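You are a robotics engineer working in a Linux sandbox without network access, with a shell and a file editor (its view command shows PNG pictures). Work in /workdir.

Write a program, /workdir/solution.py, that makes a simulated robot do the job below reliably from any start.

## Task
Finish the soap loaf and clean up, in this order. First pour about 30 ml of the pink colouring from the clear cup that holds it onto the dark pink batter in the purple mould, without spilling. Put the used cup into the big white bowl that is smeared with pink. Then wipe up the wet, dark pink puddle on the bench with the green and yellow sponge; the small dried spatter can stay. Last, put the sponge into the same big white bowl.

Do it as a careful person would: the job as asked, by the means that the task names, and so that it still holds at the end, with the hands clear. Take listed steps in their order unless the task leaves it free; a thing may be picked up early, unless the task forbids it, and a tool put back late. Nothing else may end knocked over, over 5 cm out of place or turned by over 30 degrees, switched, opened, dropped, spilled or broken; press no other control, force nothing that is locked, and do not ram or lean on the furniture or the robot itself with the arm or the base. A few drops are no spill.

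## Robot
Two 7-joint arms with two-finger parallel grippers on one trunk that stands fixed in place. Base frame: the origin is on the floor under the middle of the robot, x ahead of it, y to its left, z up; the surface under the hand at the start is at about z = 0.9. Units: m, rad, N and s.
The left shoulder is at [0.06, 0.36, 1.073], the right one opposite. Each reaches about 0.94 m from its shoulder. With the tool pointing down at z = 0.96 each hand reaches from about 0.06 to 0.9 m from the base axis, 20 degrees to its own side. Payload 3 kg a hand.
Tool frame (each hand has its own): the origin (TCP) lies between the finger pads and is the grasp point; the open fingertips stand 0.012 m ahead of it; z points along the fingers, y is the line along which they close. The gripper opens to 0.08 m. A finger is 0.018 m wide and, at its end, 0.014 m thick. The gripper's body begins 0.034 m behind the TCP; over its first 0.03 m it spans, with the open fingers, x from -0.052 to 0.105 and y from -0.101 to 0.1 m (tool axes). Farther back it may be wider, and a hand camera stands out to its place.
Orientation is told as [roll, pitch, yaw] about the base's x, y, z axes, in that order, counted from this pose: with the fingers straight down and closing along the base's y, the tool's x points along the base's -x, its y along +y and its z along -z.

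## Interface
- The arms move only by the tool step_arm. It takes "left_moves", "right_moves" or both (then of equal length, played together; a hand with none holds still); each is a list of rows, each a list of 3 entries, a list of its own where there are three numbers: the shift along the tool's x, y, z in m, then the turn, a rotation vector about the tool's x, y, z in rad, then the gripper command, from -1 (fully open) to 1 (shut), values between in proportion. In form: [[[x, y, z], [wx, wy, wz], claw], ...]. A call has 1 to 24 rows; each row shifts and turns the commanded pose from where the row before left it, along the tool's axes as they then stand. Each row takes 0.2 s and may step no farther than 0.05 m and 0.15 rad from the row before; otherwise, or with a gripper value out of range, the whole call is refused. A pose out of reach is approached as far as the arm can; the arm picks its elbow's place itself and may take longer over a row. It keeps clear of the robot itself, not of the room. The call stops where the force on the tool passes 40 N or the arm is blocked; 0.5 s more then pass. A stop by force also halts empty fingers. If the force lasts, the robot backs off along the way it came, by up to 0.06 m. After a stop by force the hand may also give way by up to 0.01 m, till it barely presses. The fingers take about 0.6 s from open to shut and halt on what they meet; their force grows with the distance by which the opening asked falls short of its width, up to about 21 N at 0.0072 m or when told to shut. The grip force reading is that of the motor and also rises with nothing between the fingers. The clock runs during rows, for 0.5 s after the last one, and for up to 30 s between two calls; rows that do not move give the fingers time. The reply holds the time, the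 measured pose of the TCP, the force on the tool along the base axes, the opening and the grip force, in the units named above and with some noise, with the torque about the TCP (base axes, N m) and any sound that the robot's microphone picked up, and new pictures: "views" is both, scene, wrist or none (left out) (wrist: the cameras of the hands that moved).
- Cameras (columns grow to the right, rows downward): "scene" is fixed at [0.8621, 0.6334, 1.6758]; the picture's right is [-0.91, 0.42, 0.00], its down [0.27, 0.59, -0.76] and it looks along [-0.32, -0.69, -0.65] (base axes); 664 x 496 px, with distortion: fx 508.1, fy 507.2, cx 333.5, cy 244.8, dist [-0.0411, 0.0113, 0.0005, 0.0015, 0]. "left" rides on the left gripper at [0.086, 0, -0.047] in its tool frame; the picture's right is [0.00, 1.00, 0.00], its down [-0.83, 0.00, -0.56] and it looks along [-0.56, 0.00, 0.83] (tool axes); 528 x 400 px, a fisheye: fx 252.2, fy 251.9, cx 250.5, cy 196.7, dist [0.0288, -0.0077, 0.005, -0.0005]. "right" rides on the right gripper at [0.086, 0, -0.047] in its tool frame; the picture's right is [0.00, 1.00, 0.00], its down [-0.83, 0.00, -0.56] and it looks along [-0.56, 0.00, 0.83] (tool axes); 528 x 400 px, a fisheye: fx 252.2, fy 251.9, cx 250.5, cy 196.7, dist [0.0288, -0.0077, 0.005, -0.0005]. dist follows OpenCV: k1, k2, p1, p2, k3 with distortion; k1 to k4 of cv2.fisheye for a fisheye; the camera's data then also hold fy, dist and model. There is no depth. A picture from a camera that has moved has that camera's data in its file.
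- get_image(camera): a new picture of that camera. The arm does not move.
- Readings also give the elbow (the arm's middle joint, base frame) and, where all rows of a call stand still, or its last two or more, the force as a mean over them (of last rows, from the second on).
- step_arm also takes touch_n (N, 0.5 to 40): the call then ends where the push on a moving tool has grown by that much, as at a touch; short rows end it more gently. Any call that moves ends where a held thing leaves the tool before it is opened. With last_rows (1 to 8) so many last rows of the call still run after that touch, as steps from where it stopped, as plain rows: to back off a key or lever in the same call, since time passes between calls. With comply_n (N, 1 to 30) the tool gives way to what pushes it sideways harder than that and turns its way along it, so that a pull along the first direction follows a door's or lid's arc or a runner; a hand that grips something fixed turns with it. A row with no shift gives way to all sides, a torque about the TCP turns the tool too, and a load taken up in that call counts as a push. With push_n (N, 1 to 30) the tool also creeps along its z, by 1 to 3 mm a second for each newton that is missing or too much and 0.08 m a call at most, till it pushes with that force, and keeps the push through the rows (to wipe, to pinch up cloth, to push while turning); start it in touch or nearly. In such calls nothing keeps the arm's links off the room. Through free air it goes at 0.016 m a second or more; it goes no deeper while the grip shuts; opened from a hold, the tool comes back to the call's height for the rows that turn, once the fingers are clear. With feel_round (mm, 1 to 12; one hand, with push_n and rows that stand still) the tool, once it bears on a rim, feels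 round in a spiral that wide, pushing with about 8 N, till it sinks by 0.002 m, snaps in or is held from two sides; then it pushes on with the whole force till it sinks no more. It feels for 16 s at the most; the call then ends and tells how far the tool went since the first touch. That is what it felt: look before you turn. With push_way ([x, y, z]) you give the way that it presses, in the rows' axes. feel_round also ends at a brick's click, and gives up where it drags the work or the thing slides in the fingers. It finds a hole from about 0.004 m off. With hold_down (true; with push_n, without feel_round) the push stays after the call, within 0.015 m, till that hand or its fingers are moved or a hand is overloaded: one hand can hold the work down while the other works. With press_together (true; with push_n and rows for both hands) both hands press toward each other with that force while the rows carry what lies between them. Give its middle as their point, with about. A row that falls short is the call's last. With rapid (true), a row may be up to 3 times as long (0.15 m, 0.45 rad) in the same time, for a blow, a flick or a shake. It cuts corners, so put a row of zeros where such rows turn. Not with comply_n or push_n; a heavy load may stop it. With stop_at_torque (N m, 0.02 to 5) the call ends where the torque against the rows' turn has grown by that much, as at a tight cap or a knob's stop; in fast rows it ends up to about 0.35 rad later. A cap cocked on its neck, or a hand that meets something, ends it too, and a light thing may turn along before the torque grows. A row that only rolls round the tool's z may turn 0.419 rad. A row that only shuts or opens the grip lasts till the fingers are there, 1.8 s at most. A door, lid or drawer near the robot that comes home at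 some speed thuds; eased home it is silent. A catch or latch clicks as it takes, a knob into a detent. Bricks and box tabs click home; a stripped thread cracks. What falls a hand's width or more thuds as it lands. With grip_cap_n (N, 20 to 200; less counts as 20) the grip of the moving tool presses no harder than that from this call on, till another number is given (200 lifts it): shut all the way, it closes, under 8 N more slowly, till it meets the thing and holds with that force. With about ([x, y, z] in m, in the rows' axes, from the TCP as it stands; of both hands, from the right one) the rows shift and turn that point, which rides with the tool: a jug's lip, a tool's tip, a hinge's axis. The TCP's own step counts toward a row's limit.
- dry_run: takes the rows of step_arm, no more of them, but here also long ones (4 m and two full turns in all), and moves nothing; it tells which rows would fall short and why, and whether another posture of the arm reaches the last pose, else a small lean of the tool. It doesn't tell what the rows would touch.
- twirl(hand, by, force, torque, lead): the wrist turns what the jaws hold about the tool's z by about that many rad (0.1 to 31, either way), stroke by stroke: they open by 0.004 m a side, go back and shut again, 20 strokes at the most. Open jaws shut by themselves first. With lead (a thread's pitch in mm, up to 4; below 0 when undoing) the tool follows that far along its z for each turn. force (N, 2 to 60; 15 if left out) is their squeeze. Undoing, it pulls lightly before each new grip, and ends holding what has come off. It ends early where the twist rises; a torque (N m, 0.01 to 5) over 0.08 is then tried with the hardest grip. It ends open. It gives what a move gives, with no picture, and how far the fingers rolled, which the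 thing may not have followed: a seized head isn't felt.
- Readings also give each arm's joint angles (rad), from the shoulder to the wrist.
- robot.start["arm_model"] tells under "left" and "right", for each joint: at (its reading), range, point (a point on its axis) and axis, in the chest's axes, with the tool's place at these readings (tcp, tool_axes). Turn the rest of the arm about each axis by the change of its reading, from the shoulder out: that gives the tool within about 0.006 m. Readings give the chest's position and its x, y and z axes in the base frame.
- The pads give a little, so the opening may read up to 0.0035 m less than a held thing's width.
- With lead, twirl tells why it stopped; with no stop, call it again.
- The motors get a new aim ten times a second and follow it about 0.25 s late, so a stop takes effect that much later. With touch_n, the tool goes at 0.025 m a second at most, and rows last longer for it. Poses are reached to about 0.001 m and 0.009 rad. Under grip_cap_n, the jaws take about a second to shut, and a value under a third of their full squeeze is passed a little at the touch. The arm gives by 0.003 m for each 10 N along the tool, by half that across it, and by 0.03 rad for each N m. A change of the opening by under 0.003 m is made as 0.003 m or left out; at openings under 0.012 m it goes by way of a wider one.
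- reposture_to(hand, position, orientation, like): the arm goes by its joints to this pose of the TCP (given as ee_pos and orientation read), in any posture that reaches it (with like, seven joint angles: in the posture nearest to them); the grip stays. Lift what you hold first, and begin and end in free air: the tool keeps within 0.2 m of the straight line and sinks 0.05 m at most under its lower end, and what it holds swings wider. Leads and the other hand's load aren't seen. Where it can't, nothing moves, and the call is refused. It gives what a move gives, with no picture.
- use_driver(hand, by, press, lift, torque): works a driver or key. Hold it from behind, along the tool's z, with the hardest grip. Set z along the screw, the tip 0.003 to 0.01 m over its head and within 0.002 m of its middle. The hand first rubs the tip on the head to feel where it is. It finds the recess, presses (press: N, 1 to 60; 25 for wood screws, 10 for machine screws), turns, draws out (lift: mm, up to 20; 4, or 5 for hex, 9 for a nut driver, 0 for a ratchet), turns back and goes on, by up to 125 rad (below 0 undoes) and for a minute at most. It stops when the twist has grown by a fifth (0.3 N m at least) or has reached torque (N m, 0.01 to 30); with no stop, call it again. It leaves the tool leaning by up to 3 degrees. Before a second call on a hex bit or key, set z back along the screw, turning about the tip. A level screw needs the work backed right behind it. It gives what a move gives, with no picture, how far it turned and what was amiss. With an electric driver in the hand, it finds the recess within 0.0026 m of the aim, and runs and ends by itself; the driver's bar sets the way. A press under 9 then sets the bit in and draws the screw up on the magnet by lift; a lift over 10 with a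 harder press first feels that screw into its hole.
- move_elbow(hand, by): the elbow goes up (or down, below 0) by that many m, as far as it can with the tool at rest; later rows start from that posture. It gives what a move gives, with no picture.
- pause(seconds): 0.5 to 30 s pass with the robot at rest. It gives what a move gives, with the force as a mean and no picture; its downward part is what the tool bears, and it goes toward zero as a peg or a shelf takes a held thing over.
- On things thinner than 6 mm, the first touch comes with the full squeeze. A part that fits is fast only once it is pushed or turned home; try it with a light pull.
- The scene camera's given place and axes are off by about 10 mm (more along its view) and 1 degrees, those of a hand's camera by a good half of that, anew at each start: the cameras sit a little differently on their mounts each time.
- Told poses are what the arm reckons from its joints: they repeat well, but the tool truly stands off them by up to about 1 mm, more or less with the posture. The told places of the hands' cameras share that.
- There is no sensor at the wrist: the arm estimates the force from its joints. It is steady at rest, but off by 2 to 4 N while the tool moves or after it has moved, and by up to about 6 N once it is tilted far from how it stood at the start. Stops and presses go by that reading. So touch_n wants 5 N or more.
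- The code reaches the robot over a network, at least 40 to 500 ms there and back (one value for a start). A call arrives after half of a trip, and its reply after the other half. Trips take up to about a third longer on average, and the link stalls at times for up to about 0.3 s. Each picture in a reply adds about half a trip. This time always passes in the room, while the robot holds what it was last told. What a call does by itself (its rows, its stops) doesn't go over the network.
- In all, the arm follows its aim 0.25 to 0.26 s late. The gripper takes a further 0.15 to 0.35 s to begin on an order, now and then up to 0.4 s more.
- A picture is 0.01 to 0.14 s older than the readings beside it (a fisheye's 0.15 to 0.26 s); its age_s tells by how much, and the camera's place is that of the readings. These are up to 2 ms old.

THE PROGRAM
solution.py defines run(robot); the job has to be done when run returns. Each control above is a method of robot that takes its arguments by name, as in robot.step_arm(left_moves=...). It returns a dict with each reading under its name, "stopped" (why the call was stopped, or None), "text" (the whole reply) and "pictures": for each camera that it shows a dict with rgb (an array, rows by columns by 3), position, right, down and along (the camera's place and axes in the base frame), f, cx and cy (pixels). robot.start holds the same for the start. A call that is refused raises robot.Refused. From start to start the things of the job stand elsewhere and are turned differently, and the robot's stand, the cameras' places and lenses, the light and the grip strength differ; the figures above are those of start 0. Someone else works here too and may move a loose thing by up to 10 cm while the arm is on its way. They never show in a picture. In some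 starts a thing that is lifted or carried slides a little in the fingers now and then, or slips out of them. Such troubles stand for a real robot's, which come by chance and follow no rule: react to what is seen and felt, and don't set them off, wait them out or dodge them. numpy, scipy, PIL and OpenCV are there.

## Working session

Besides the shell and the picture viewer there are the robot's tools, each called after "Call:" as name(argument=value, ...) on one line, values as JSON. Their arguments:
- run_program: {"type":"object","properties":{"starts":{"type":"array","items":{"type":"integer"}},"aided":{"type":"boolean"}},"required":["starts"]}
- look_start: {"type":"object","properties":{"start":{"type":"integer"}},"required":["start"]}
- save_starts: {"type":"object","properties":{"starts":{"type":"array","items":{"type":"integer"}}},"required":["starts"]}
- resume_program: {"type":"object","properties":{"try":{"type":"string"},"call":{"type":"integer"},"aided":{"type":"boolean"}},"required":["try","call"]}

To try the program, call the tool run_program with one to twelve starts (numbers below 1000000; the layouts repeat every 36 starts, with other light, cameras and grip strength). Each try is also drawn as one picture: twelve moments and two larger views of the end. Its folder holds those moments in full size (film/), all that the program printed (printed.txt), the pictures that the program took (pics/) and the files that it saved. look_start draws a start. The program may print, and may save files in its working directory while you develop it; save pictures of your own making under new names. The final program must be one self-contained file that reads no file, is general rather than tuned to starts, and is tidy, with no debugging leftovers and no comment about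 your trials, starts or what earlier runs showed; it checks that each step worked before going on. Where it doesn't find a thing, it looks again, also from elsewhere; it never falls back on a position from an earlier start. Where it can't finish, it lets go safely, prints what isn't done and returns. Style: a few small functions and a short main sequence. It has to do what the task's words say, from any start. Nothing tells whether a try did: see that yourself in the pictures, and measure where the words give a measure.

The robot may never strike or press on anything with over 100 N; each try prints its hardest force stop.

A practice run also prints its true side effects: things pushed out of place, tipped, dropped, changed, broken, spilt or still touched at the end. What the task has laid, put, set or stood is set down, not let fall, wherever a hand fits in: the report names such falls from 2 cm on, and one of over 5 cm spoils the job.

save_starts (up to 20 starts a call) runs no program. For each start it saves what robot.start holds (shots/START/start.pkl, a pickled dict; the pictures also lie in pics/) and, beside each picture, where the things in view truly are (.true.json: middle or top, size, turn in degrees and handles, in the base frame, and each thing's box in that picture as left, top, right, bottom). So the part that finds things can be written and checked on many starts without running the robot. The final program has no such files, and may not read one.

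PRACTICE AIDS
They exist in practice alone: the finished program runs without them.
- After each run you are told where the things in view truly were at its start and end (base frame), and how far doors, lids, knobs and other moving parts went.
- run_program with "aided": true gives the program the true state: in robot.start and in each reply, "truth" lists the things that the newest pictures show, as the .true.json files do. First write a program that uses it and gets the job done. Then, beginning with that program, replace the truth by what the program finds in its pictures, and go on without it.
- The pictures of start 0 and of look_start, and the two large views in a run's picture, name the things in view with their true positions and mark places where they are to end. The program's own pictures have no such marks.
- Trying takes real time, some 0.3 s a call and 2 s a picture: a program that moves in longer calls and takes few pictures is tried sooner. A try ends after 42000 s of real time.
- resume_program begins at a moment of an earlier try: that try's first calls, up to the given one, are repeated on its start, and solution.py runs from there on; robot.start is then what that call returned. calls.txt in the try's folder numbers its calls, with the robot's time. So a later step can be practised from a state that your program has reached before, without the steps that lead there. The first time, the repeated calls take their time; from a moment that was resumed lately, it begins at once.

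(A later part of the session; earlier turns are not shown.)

```bash
cd /workdir && mkdir -p dev && cat > dev/summ.py <<'E'
import json,glob,pickle,numpy as np
for s in range(36):
    d={}
    for c in ['scene','right','left']:
        for t in json.load(open(f'shots/{s}/pics/000_{c}.true.json'))['things']:
            d.setdefault(t['name'],t)
    st=pickle.load(open(f'shots/{s}/start.pkl','rb'))
    def f(n):
        t=d.get(n)
        if not t: return 'none'
        return f"{t['centre']} {t.get('yaw','')} {t.get('size','')}"
    print(s,'cup',f('colour cup'),'| mould',f('purple soap mould'),'| bowl',f('batter bowl'))
    print('     sponge',d['sponge']['centre'] if 'sponge' in d else None, d['sponge'].get('corners') if 'sponge' in d else None, 'L',st['left_ee_pos'],'R',st['right_ee_pos'],'cam',st['pictures']['scene']['position'], st['chest position'])
    print('     ',sorted(set(d)-{'colour cup','purple soap mould','batter bowl','sponge'}))
E
python3 dev/summ.py
```

```text
0 cup [0.619, -0.352, 0.939] -110.0 [0.075, 0.073, 0.078] | mould [0.893, -0.067, 0.943] -94.0 [0.077, 0.246, 0.073] | bowl [0.797, 0.139, 0.962] -96.0 [0.263, 0.191, 0.125]
     sponge [0.327, 0.056, 0.916] [[0.375, 0.032, 0.903], [0.368, 0.091, 0.903], [0.279, 0.081, 0.917], [0.286, 0.021, 0.903]] L [0.467, 0.1314, 1.322] R [0.6249, -0.3047, 1.2884] cam [0.8621 0.6334 1.6758] [-0.0, -0.0002, 1.073]
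      ['bottle cap', 'gold mica jar', 'jar lid', 'lotion base bottle', 'sugar jar']
1 cup [0.549, -0.168, 0.939] -45.0 [0.075, 0.073, 0.078] | mould [0.892, -0.067, 0.943] -94.0 [0.077, 0.246, 0.073] | bowl [0.797, 0.139, 0.962] -96.0 [0.263, 0.191, 0.125]
     sponge [0.326, 0.021, 0.916] [[0.38, 0.027, 0.903], [0.3, 0.068, 0.903], [0.272, 0.015, 0.903], [0.352, -0.026, 0.929]] L [0.4721, 0.2078, 1.3318] R [0.5662, -0.2396, 1.2718] cam [1.0537 0.2608 1.895 ] [-0.0001, 0.0, 1.073]
      ['batter scoop', 'bottle cap', 'gold mica jar', 'jar lid', 'lotion base bottle', 'sugar jar', 'umber oxide jar']
2 cup [0.5, 0.011, 0.939] 113.0 [0.075, 0.073, 0.078] | mould [0.842, -0.117, 0.943] -94.0 [0.077, 0.246, 0.073] | bowl [0.747, 0.089, 0.962] -96.0 [0.263, 0.191, 0.125]
     sponge [0.281, 0.02, 0.916] [[0.324, 0.053, 0.903], [0.267, 0.072, 0.917], [0.238, -0.013, 0.929], [0.295, -0.032, 0.903]] L [0.5632, 0.2588, 1.3071] R [0.5087, -0.193, 1.2432] cam [ 0.3613 -0.6447  1.8109] [0.0001, 0.0, 1.0729]
      ['batter scoop', 'blender button', 'bottle cap', 'gold mica jar', 'jar lid', 'lotion base bottle', 'pink ball tool', 'stick blender', 'sugar jar', 'thermometer button']
3 cup [0.447, -0.286, 0.939] -67.0 [0.075, 0.073, 0.078] | mould [0.892, -0.067, 0.943] -94.0 [0.077, 0.246, 0.073] | bowl [0.797, 0.139, 0.962] -96.0 [0.263, 0.191, 0.125]
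     sponge [0.36, -0.077, 0.916] [[0.414, -0.073, 0.903], [0.336, -0.029, 0.917], [0.306, -0.082, 0.903], [0.385, -0.125, 0.903]] L [0.5514, 0.1424, 1.2679] R [0.5056, -0.2424, 1.2789] cam [ 0.9096 -0.6271  1.7454] [-0.0001, 0.0002, 1.073]
      ['blender button', 'bottle cap', 'brown measuring spoon', 'gold mica jar', 'jar lid', 'steel measuring spoon', 'stick blender', 'sugar jar']
4 cup [0.475, -0.233, 0.939] 139.0 [0.075, 0.073, 0.078] | mould [0.843, 0.033, 0.943] -94.0 [0.077, 0.246, 0.073] | bowl [0.747, 0.239, 0.962] -96.0 [0.263, 0.191, 0.125]
     sponge [0.299, 0.092, 0.916] [[0.343, 0.123, 0.903], [0.288, 0.145, 0.917], [0.255, 0.061, 0.929], [0.31, 0.039, 0.903]] L [0.5237, 0.2061, 1.2531] R [0.5186, -0.1691, 1.33] cam [ 0.6416 -0.6063  1.7749] [-0.0001, -0.0001, 1.0729]
      ['blender button', 'bottle cap', 'brown measuring spoon', 'gold mica jar', 'jar lid', 'steel measuring spoon', 'stick blender']
5 cup [0.55, -0.196, 0.939] -73.0 [0.075, 0.073, 0.078] | mould [0.893, -0.067, 0.943] -94.0 [0.077, 0.246, 0.073] | bowl [0.797, 0.139, 0.962] -96.0 [0.263, 0.191, 0.125]
     sponge [0.377, 0.169, 0.916] [[0.428, 0.185, 0.903], [0.382, 0.223, 0.903], [0.326, 0.153, 0.917], [0.372, 0.115, 0.903]] L [0.5742, 0.1937, 1.2378] R [0.5403, -0.1764, 1.2554] cam [ 0.6513 -0.7918  1.5751] [0.0002, 0.0001, 1.0732]
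      ['blender button', 'bottle cap', 'brown measuring spoon', 'gold mica jar', 'infrared thermometer', 'jar lid', 'steel measuring spoon', 'stick blender', 'sugar jar', 'thermometer button']
6 cup [0.462, -0.138, 0.939] -111.0 [0.075, 0.073, 0.078] | mould [0.842, -0.017, 0.943] -94.0 [0.077, 0.246, 0.073] | bowl [0.747, 0.189, 0.962] -96.0 [0.263, 0.191, 0.125]
     sponge [0.389, 0.107, 0.916] [[0.441, 0.121, 0.903], [0.356, 0.15, 0.903], [0.337, 0.093, 0.917], [0.422, 0.064, 0.929]] L [0.5398, 0.2397, 1.3155] R [0.6107, -0.2736, 1.2763] cam [0.8606 0.5629 1.7738] [0.0, 0.0001, 1.0732]
      ['bottle cap', 'copper mica jar', 'gold mica jar', 'jar lid', 'lotion base bottle']
7 cup [0.52, -0.351, 0.939] -143.0 [0.075, 0.073, 0.078] | mould [0.892, -0.067, 0.943] -94.0 [0.077, 0.246, 0.073] | bowl [0.797, 0.139, 0.962] -96.0 [0.263, 0.191, 0.125]
     sponge [0.45, 0.246, 0.916] [[0.504, 0.241, 0.903], [0.475, 0.294, 0.917], [0.396, 0.25, 0.929], [0.425, 0.198, 0.903]] L [0.4474, 0.1872, 1.3007] R [0.5888, -0.3113, 1.2661] cam [0.9631 0.3649 1.9079] [-0.0001, -0.0001, 1.0732]
      ['bottle cap', 'gold mica jar', 'jar lid', 'lotion base bottle', 'sugar jar', 'umber oxide jar']
8 cup [0.442, -0.184, 0.939] -129.0 [0.075, 0.073, 0.078] | mould [0.892, -0.067, 0.943] -94.0 [0.077, 0.246, 0.073] | bowl [0.797, 0.139, 0.962] -96.0 [0.263, 0.191, 0.125]
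     sponge [0.473, 0.148, 0.916] [[0.525, 0.162, 0.917], [0.44, 0.191, 0.929], [0.421, 0.134, 0.903], [0.506, 0.105, 0.903]] L [0.5211, 0.2732, 1.3276] R [0.5958, -0.2371, 1.238] cam [ 0.8124 -0.7272  1.5839] [0.0, -0.0002, 1.073]
      ['batter scoop', 'bottle cap', 'gold mica jar', 'jar lid', 'lotion base bottle', 'mister head', 'sugar jar', 'umber oxide jar']
9 cup [0.415, -0.286, 0.939] 155.0 [0.075, 0.073, 0.078] | mould [0.842, -0.017, 0.943] -94.0 [0.077, 0.246, 0.073] | bowl [0.747, 0.189, 0.962] -96.0 [0.263, 0.191, 0.125]
     sponge [0.437, 0.284, 0.916] [[0.489, 0.3, 0.903], [0.442, 0.338, 0.903], [0.386, 0.268, 0.929], [0.432, 0.23, 0.903]] L [0.5101, 0.2827, 1.3061] R [0.5824, -0.169, 1.2961] cam [ 0.8808 -0.5225  1.8474] [0.0, -0.0001, 1.073]
      ['batter scoop', 'bottle cap', 'gold mica jar', 'jar lid', 'lotion base bottle', 'mister head', 'sugar jar']
10 cup [0.381, -0.242, 0.939] 29.0 [0.075, 0.073, 0.078] | mould [0.842, -0.067, 0.943] -94.0 [0.077, 0.246, 0.073] | bowl [0.747, 0.139, 0.962] -96.0 [0.263, 0.191, 0.125]
     sponge [0.375, 0.089, 0.916] [[0.429, 0.091, 0.917], [0.352, 0.138, 0.903], [0.321, 0.086, 0.917], [0.398, 0.04, 0.929]] L [0.4906, 0.2061, 1.2354] R [0.542, -0.287, 1.3183] cam [0.3044 0.7279 1.6115] [-0.0002, 0.0, 1.073]
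      ['blender button', 'bottle cap', 'brown measuring spoon', 'gold mica jar', 'jar lid', 'steel measuring spoon', 'stick blender']
11 cup [0.426, -0.236, 0.939] 1.0 [0.075, 0.073, 0.078] | mould [0.893, -0.117, 0.943] -94.0 [0.077, 0.246, 0.073] | bowl [0.797, 0.089, 0.962] -96.0 [0.263, 0.191, 0.125]
     sponge [0.342, -0.114, 0.916] [[0.383, -0.149, 0.903], [0.358, -0.063, 0.903], [0.301, -0.079, 0.903], [0.325, -0.165, 0.917]] L [0.4631, 0.1468, 1.3338] R [0.5458, -0.3965, 1.2811] cam [ 0.9716 -0.4395  1.8861] [-0.0001, 0.0, 1.0729]
      ['bottle cap', 'gold mica jar', 'jar lid', 'lotion base bottle', 'sugar jar', 'umber oxide jar']
12 cup [0.358, -0.152, 0.939] 29.0 [0.075, 0.073, 0.078] | mould [0.843, -0.017, 0.943] -94.0 [0.077, 0.246, 0.073] | bowl [0.747, 0.189, 0.962] -96.0 [0.263, 0.191, 0.125]
     sponge [0.443, 0.229, 0.916] [[0.49, 0.255, 0.903], [0.401, 0.263, 0.917], [0.396, 0.203, 0.903], [0.485, 0.195, 0.903]] L [0.6099, 0.3113, 1.2861] R [0.498, -0.1677, 1.2476] cam [ 0.8654 -0.6056  1.6868] [0.0001, 0.0001, 1.073]
      ['batter scoop', 'blender button', 'blender shaft', 'bottle cap', 'gold mica jar', 'jar lid', 'stick blender', 'sugar jar', 'thermometer button']
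13 cup [0.46, -0.374, 0.939] 16.0 [0.075, 0.073, 0.078] | mould [0.843, -0.117, 0.943] -94.0 [0.077, 0.246, 0.073] | bowl [0.747, 0.089, 0.962] -96.0 [0.263, 0.191, 0.125]
     sponge [0.321, 0.011, 0.916] [[0.358, 0.05, 0.929], [0.299, 0.06, 0.917], [0.284, -0.028, 0.903], [0.343, -0.038, 0.917]] L [0.5168, 0.0752, 1.2419] R [0.4805, -0.3708, 1.2508] cam [ 0.9917 -0.4269  1.8444] [-0.0, 0.0, 1.0729]
      ['blender button', 'bottle cap', 'gold mica jar', 'jar lid', 'stick blender', 'sugar jar', 'umber oxide jar']
14 cup [0.357, -0.262, 0.939] -17.0 [0.075, 0.073, 0.078] | mould [0.843, -0.117, 0.943] -94.0 [0.077, 0.246, 0.073] | bowl [0.747, 0.089, 0.962] -96.0 [0.263, 0.191, 0.125]
     sponge [0.325, -0.123, 0.916] [[0.368, -0.091, 0.903], [0.312, -0.071, 0.917], [0.282, -0.155, 0.929], [0.338, -0.175, 0.917]] L [0.541, 0.128, 1.2633] R [0.5751, -0.3483, 1.2995] cam [ 0.9872 -0.3414  1.8755] [-0.0002, 0.0, 1.0731]
      ['blender button', 'bottle cap', 'gold mica jar', 'jar lid', 'lotion base bottle', 'sugar jar']
15 cup [0.403, -0.188, 0.939] 28.0 [0.075, 0.073, 0.078] | mould [0.842, -0.067, 0.943] -94.0 [0.077, 0.246, 0.073] | bowl [0.747, 0.139, 0.962] -96.0 [0.263, 0.191, 0.125]
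     sponge [0.294, -0.064, 0.916] [[0.346, -0.049, 0.903], [0.26, -0.022, 0.903], [0.242, -0.079, 0.903], [0.328, -0.106, 0.917]] L [0.5669, 0.2373, 1.3308] R [0.6052, -0.2559, 1.2929] cam [ 0.8415 -0.6534  1.7061] [-0.0001, -0.0001, 1.073]
      ['bottle cap', 'copper mica jar', 'gold mica jar', 'jar lid', 'lotion base bottle', 'mister head', 'sugar jar']
16 cup [0.377, -0.317, 0.939] -124.0 [0.075, 0.073, 0.078] | mould [0.792, -0.117, 0.943] -94.0 [0.077, 0.246, 0.073] | bowl [0.697, 0.089, 0.962] -96.0 [0.263, 0.191, 0.125]
     sponge [0.243, 0.025, 0.916] [[0.281, 0.063, 0.917], [0.222, 0.075, 0.903], [0.205, -0.013, 0.903], [0.264, -0.025, 0.903]] L [0.465, 0.1369, 1.3196] R [0.5589, -0.2936, 1.312] cam [ 0.2501 -0.7767  1.7037] [0.0001, 0.0001, 1.073]
      ['bottle cap', 'copper mica jar', 'gold mica jar', 'jar lid', 'lotion base bottle', 'mister head', 'sugar jar']
17 cup [0.574, -0.039, 0.939] 89.0 [0.075, 0.073, 0.078] | mould [0.842, -0.017, 0.943] -94.0 [0.077, 0.246, 0.073] | bowl [0.747, 0.189, 0.962] -96.0 [0.263, 0.191, 0.125]
     sponge [0.313, 0.002, 0.916] [[0.362, 0.024, 0.917], [0.312, 0.056, 0.903], [0.264, -0.02, 0.903], [0.314, -0.052, 0.903]] L [0.5919, 0.3295, 1.3305] R [0.5464, -0.1727, 1.2759] cam [ 1.0044 -1.2546  2.0414] [0.0, -0.0001, 1.0731]
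      ['batter scoop', 'blender button', 'bottle cap', 'gold mica jar', 'jar lid', 'lotion base bottle', 'mister head', 'sugar jar']
18 cup [0.487, -0.347, 0.939] 66.0 [0.075, 0.073, 0.078] | mould [0.892, -0.067, 0.943] -94.0 [0.077, 0.246, 0.073] | bowl [0.797, 0.139, 0.962] -96.0 [0.263, 0.191, 0.125]
     sponge [0.445, 0.209, 0.916] [[0.48, 0.168, 0.903], [0.469, 0.257, 0.903], [0.41, 0.25, 0.903], [0.421, 0.161, 0.917]] L [0.4558, 0.166, 1.3431] R [0.5472, -0.2229, 1.2448] cam [1.0155 0.598  2.1582] [-0.0001, -0.0001, 1.073]
      ['batter scoop', 'bottle cap', 'gold mica jar', 'jar lid', 'lotion base bottle', 'pink ball tool', 'sugar jar', 'umber oxide jar']
19 cup [0.545, -0.282, 0.939] 25.0 [0.075, 0.073, 0.078] | mould [0.842, -0.017, 0.943] -94.0 [0.077, 0.246, 0.073] | bowl [0.747, 0.189, 0.962] -96.0 [0.263, 0.191, 0.125]
     sponge [0.28, 0.045, 0.916] [[0.324, 0.076, 0.917], [0.268, 0.097, 0.903], [0.236, 0.013, 0.903], [0.293, -0.007, 0.903]] L [0.4969, 0.1768, 1.3057] R [0.5285, -0.2075, 1.3115] cam [0.9557 0.5223 1.7593] [-0.0001, -0.0, 1.0728]
      ['bottle cap', 'gold mica jar', 'jar lid', 'lotion base bottle', 'sugar jar']
20 cup [0.471, -0.331, 0.939] 109.0 [0.075, 0.073, 0.078] | mould [0.842, -0.067, 0.943] -94.0 [0.077, 0.246, 0.073] | bowl [0.747, 0.139, 0.962] -96.0 [0.263, 0.191, 0.125]
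     sponge [0.263, 0.147, 0.916] [[0.301, 0.185, 0.903], [0.242, 0.197, 0.903], [0.225, 0.109, 0.917], [0.284, 0.097, 0.903]] L [0.5194, 0.2176, 1.2984] R [0.5637, -0.2223, 1.2642] cam [0.9857 0.5516 1.6943] [0.0, 0.0002, 1.0731]
      ['batter scoop', 'bottle cap', 'gold mica jar', 'jar lid', 'lotion base bottle', 'mister head', 'sugar jar']
21 cup [0.426, 0.073, 0.939] 90.0 [0.075, 0.073, 0.078] | mould [0.843, -0.067, 0.943] -94.0 [0.077, 0.246, 0.073] | bowl [0.747, 0.139, 0.962] -96.0 [0.263, 0.191, 0.125]
     sponge [0.454, 0.181, 0.916] [[0.503, 0.16, 0.903], [0.493, 0.218, 0.903], [0.405, 0.203, 0.917], [0.415, 0.144, 0.903]] L [0.5076, 0.3086, 1.2898] R [0.54, -0.127, 1.2604] cam [ 0.8762 -0.6146  1.6181] [0.0, 0.0, 1.0729]
      ['batter scoop', 'blender button', 'bottle cap', 'gold mica jar', 'infrared thermometer', 'jar lid', 'lotion base bottle', 'pink ball tool', 'stick blender', 'sugar jar', 'thermometer button']
22 cup [0.478, -0.355, 0.939] -8.0 [0.075, 0.073, 0.078] | mould [0.842, -0.117, 0.943] -94.0 [0.077, 0.246, 0.073] | bowl [0.747, 0.089, 0.962] -96.0 [0.263, 0.191, 0.125]
     sponge [0.405, 0.107, 0.916] [[0.457, 0.121, 0.903], [0.412, 0.16, 0.903], [0.353, 0.093, 0.917], [0.398, 0.053, 0.903]] L [0.6361, 0.2321, 1.2625] R [0.491, -0.3435, 1.2711] cam [ 0.8092 -0.7014  1.736 ] [-0.0001, -0.0001, 1.0729]
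      ['black pen', 'blender button', 'blender shaft', 'bottle cap', 'gold mica jar', 'jar lid', 'recipe note', 'small mixing cup', 'stick blender', 'thermometer button']
23 cup [0.567, -0.172, 0.939] -98.0 [0.075, 0.073, 0.078] | mould [0.892, -0.017, 0.943] -94.0 [0.077, 0.246, 0.073] | bowl [0.797, 0.189, 0.962] -96.0 [0.263, 0.191, 0.125]
     sponge [0.439, 0.202, 0.916] [[0.489, 0.222, 0.903], [0.439, 0.256, 0.917], [0.389, 0.181, 0.929], [0.439, 0.148, 0.903]] L [0.5233, 0.325, 1.3245] R [0.4567, -0.1644, 1.3288] cam [ 1.08   -0.2062  1.8449] [0.0002, -0.0, 1.073]
      ['blender button', 'jar lid', 'stick blender']
24 cup [0.474, -0.295, 0.939] -126.0 [0.075, 0.073, 0.078] | mould [0.892, -0.067, 0.943] -94.0 [0.077, 0.246, 0.073] | bowl [0.797, 0.139, 0.962] -96.0 [0.263, 0.191, 0.125]
     sponge [0.392, 0.066, 0.916] [[0.442, 0.046, 0.903], [0.429, 0.105, 0.903], [0.342, 0.086, 0.917], [0.355, 0.027, 0.903]] L [0.4695, 0.1224, 1.2387] R [0.4783, -0.2071, 1.2879] cam [ 0.2693 -0.752   1.5927] [0.0001, 0.0001, 1.073]
      ['blender button', 'bottle cap', 'brown measuring spoon', 'gold mica jar', 'jar lid', 'steel measuring spoon', 'stick blender', 'sugar jar']
25 cup [0.341, -0.247, 0.939] -176.0 [0.075, 0.073, 0.078] | mould [0.793, -0.117, 0.943] -94.0 [0.077, 0.246, 0.073] | bowl [0.697, 0.089, 0.962] -96.0 [0.263, 0.191, 0.125]
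     sponge [0.213, 0.149, 0.916] [[0.262, 0.17, 0.917], [0.174, 0.186, 0.903], [0.164, 0.127, 0.917], [0.252, 0.112, 0.929]] L [0.4799, 0.194, 1.332] R [0.5769, -0.3515, 1.3046] cam [ 0.8791 -1.288   2.2527] [-0.0002, 0.0, 1.073]
      ['bottle cap', 'copper mica jar', 'gold mica jar', 'jar lid', 'lotion base bottle', 'mister head']
26 cup [0.44, -0.258, 0.939] -69.0 [0.075, 0.073, 0.078] | mould [0.842, -0.067, 0.943] -94.0 [0.077, 0.246, 0.073] | bowl [0.747, 0.139, 0.962] -96.0 [0.263, 0.191, 0.125]
     sponge [0.336, 0.22, 0.916] [[0.384, 0.244, 0.917], [0.295, 0.255, 0.929], [0.288, 0.196, 0.903], [0.377, 0.185, 0.903]] L [0.5379, 0.1804, 1.2995] R [0.4891, -0.2011, 1.2454] cam [0.267  0.7177 1.6584] [0.0, -0.0001, 1.0729]
      ['batter scoop', 'blender button', 'bottle cap', 'gold mica jar', 'jar lid', 'lotion base bottle', 'sugar jar']
27 cup [0.575, -0.206, 0.939] -73.0 [0.075, 0.073, 0.078] | mould [0.892, -0.067, 0.943] -94.0 [0.077, 0.246, 0.073] | bowl [0.797, 0.139, 0.962] -96.0 [0.263, 0.191, 0.125]
     sponge [0.366, 0.123, 0.916] [[0.418, 0.138, 0.903], [0.333, 0.165, 0.903], [0.314, 0.108, 0.903], [0.399, 0.081, 0.917]] L [0.6069, 0.2383, 1.2904] R [0.5701, -0.213, 1.3068] cam [ 0.7172 -0.7728  1.6068] [0.0001, 0.0001, 1.0731]
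      ['blender button', 'bottle cap', 'brown measuring spoon', 'gold mica jar', 'infrared thermometer', 'jar lid', 'steel measuring spoon', 'stick blender', 'sugar jar']
28 cup [0.378, -0.252, 0.939] 113.0 [0.075, 0.073, 0.078] | mould [0.842, -0.117, 0.943] -94.0 [0.077, 0.246, 0.073] | bowl [0.747, 0.089, 0.962] -96.0 [0.263, 0.191, 0.125]
     sponge [0.27, 0.138, 0.916] [[0.324, 0.139, 0.929], [0.29, 0.188, 0.903], [0.216, 0.137, 0.903], [0.25, 0.088, 0.917]] L [0.5055, 0.203, 1.2384] R [0.5775, -0.2986, 1.2952] cam [ 0.974  -0.5564  1.7691] [0.0001, -0.0001, 1.073]
      ['blender button', 'bottle cap', 'gold mica jar', 'infrared thermometer', 'jar lid', 'lotion base bottle', 'stick blender', 'thermometer button']
29 cup [0.531, -0.263, 0.939] 27.0 [0.075, 0.073, 0.078] | mould [0.842, -0.067, 0.943] -94.0 [0.077, 0.246, 0.073] | bowl [0.747, 0.139, 0.962] -96.0 [0.263, 0.191, 0.125]
     sponge [0.327, 0.155, 0.916] [[0.364, 0.116, 0.903], [0.349, 0.204, 0.903], [0.29, 0.194, 0.903], [0.305, 0.106, 0.917]] L [0.4391, 0.2068, 1.3339] R [0.5296, -0.2148, 1.319] cam [0.7205 0.6566 1.7262] [-0.0, -0.0, 1.0729]
      ['batter scoop', 'bottle cap', 'gold mica jar', 'jar lid', 'lotion base bottle', 'mister head', 'sugar jar']
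30 cup [0.528, -0.294, 0.939] 47.0 [0.075, 0.073, 0.078] | mould [0.842, -0.067, 0.943] -94.0 [0.077, 0.246, 0.073] | bowl [0.747, 0.139, 0.962] -96.0 [0.263, 0.191, 0.125]
     sponge [0.447, 0.074, 0.916] [[0.498, 0.092, 0.929], [0.45, 0.128, 0.903], [0.396, 0.056, 0.903], [0.444, 0.02, 0.903]] L [0.617, 0.225, 1.2408] R [0.5145, -0.2417, 1.2449] cam [ 0.9079 -0.7121  1.5483] [-0.0, -0.0, 1.0729]
      ['blender button', 'blender shaft', 'bottle cap', 'brown measuring spoon', 'gold mica jar', 'jar lid', 'steel measuring spoon', 'stick blender', 'thermometer button']
31 cup [0.54, -0.24, 0.939] 104.0 [0.075, 0.073, 0.078] | mould [0.892, -0.017, 0.943] -94.0 [0.077, 0.246, 0.073] | bowl [0.797, 0.189, 0.962] -96.0 [0.263, 0.191, 0.125]
     sponge [0.493, 0.126, 0.916] [[0.544, 0.108, 0.903], [0.49, 0.18, 0.903], [0.442, 0.144, 0.903], [0.495, 0.072, 0.917]] L [0.5268, 0.2936, 1.2758] R [0.5326, -0.174, 1.3394] cam [ 0.6977 -0.6206  1.7146] [-0.0, -0.0002, 1.0731]
      ['blender button', 'bottle cap', 'brown measuring spoon', 'gold mica jar', 'infrared thermometer', 'jar lid', 'small mixing cup', 'steel measuring spoon', 'stick blender']
32 cup [0.422, -0.131, 0.939] 30.0 [0.075, 0.073, 0.078] | mould [0.842, -0.017, 0.943] -94.0 [0.077, 0.246, 0.073] | bowl [0.747, 0.189, 0.962] -96.0 [0.263, 0.191, 0.125]
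     sponge [0.298, -0.047, 0.916] [[0.346, -0.022, 0.903], [0.257, -0.012, 0.929], [0.25, -0.072, 0.903], [0.339, -0.082, 0.903]] L [0.6336, 0.2274, 1.2589] R [0.4601, -0.1529, 1.2751] cam [ 0.8501 -0.6441  1.6364] [0.0, -0.0001, 1.0731]
      ['black pen', 'blender button', 'blender shaft', 'brown measuring spoon', 'jar lid', 'recipe note', 'soy wax jar', 'steel measuring spoon', 'stick blender', 'thermometer button']
33 cup [0.515, -0.287, 0.939] -111.0 [0.075, 0.073, 0.078] | mould [0.843, -0.017, 0.943] -94.0 [0.077, 0.246, 0.073] | bowl [0.747, 0.189, 0.962] -96.0 [0.263, 0.191, 0.125]
     sponge [0.385, 0.121, 0.916] [[0.428, 0.153, 0.929], [0.371, 0.173, 0.917], [0.342, 0.089, 0.903], [0.399, 0.069, 0.917]] L [0.6216, 0.2441, 1.281] R [0.4292, -0.2273, 1.3288] cam [ 1.0495 -0.4077  1.7434] [0.0002, -0.0002, 1.0729]
      ['black pen', 'blender button', 'blender shaft', 'brown measuring spoon', 'jar lid', 'recipe note', 'small mixing cup', 'soy wax jar', 'steel measuring spoon', 'stick blender', 'thermometer button']
34 cup [0.495, -0.263, 0.939] -28.0 [0.075, 0.073, 0.078] | mould [0.842, -0.067, 0.943] -94.0 [0.077, 0.246, 0.073] | bowl [0.747, 0.139, 0.962] -96.0 [0.263, 0.191, 0.125]
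     sponge [0.418, 0.181, 0.916] [[0.472, 0.178, 0.917], [0.4, 0.232, 0.903], [0.364, 0.184, 0.917], [0.436, 0.13, 0.929]] L [0.5584, 0.1959, 1.2673] R [0.4337, -0.2175, 1.3079] cam [ 0.7888 -0.6104  1.7532] [-0.0001, 0.0, 1.0729]
      ['blender button', 'blender shaft', 'bottle cap', 'brown measuring spoon', 'infrared thermometer', 'jar lid', 'small mixing cup', 'soy wax jar', 'steel measuring spoon', 'stick blender', 'thermometer button']
35 cup [0.395, -0.215, 0.939] -130.0 [0.075, 0.073, 0.078] | mould [0.793, -0.117, 0.943] -94.0 [0.077, 0.246, 0.073] | bowl [0.697, 0.089, 0.962] -96.0 [0.263, 0.191, 0.125]
     sponge [0.314, 0.114, 0.916] [[0.366, 0.127, 0.903], [0.282, 0.158, 0.917], [0.262, 0.101, 0.903], [0.346, 0.07, 0.903]] L [0.6234, 0.2465, 1.2554] R [0.5072, -0.2746, 1.2848] cam [ 0.6597 -1.4493  1.9597] [-0.0, -0.0, 1.073]
      ['black pen', 'blender button', 'blender shaft', 'bottle cap', 'jar lid', 'loofah soap', 'recipe note', 'soy wax jar', 'stick blender', 'thermometer button']
```

```bash
cd /workdir && cat > dev/mont.py <<'E'
import sys,cv2,numpy as np,pickle
cam=sys.argv[1]; ss=[int(a) for a in sys.argv[3:]]
ims=[]
for s in ss:
    st=pickle.load(open(f'shots/{s}/start.pkl','rb'))
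    im=st['pictures'][cam]['rgb'][:,:,::-1].copy()
    cv2.putText(im,str(s),(5,25),0,0.9,(0,255,0),2)
    ims.append(im)
n=3
while len(ims)%n: ims.append(ims[0]*0)
cv2.imwrite(sys.argv[2],np.vstack([np.hstack(ims[i:i+n]) for i in range(0,len(ims),n)]))
E
python3 dev/mont.py scene dev/m1.png 0 1 2 3 4 5 6 7 8; python3 dev/mont.py right dev/m2.png 0 1 2 3 4 5 6 7 8;python3 dev/mont.py left dev/m3.png 0 1 2 3 4 5 6 7 8
```

```text
(no output)
```

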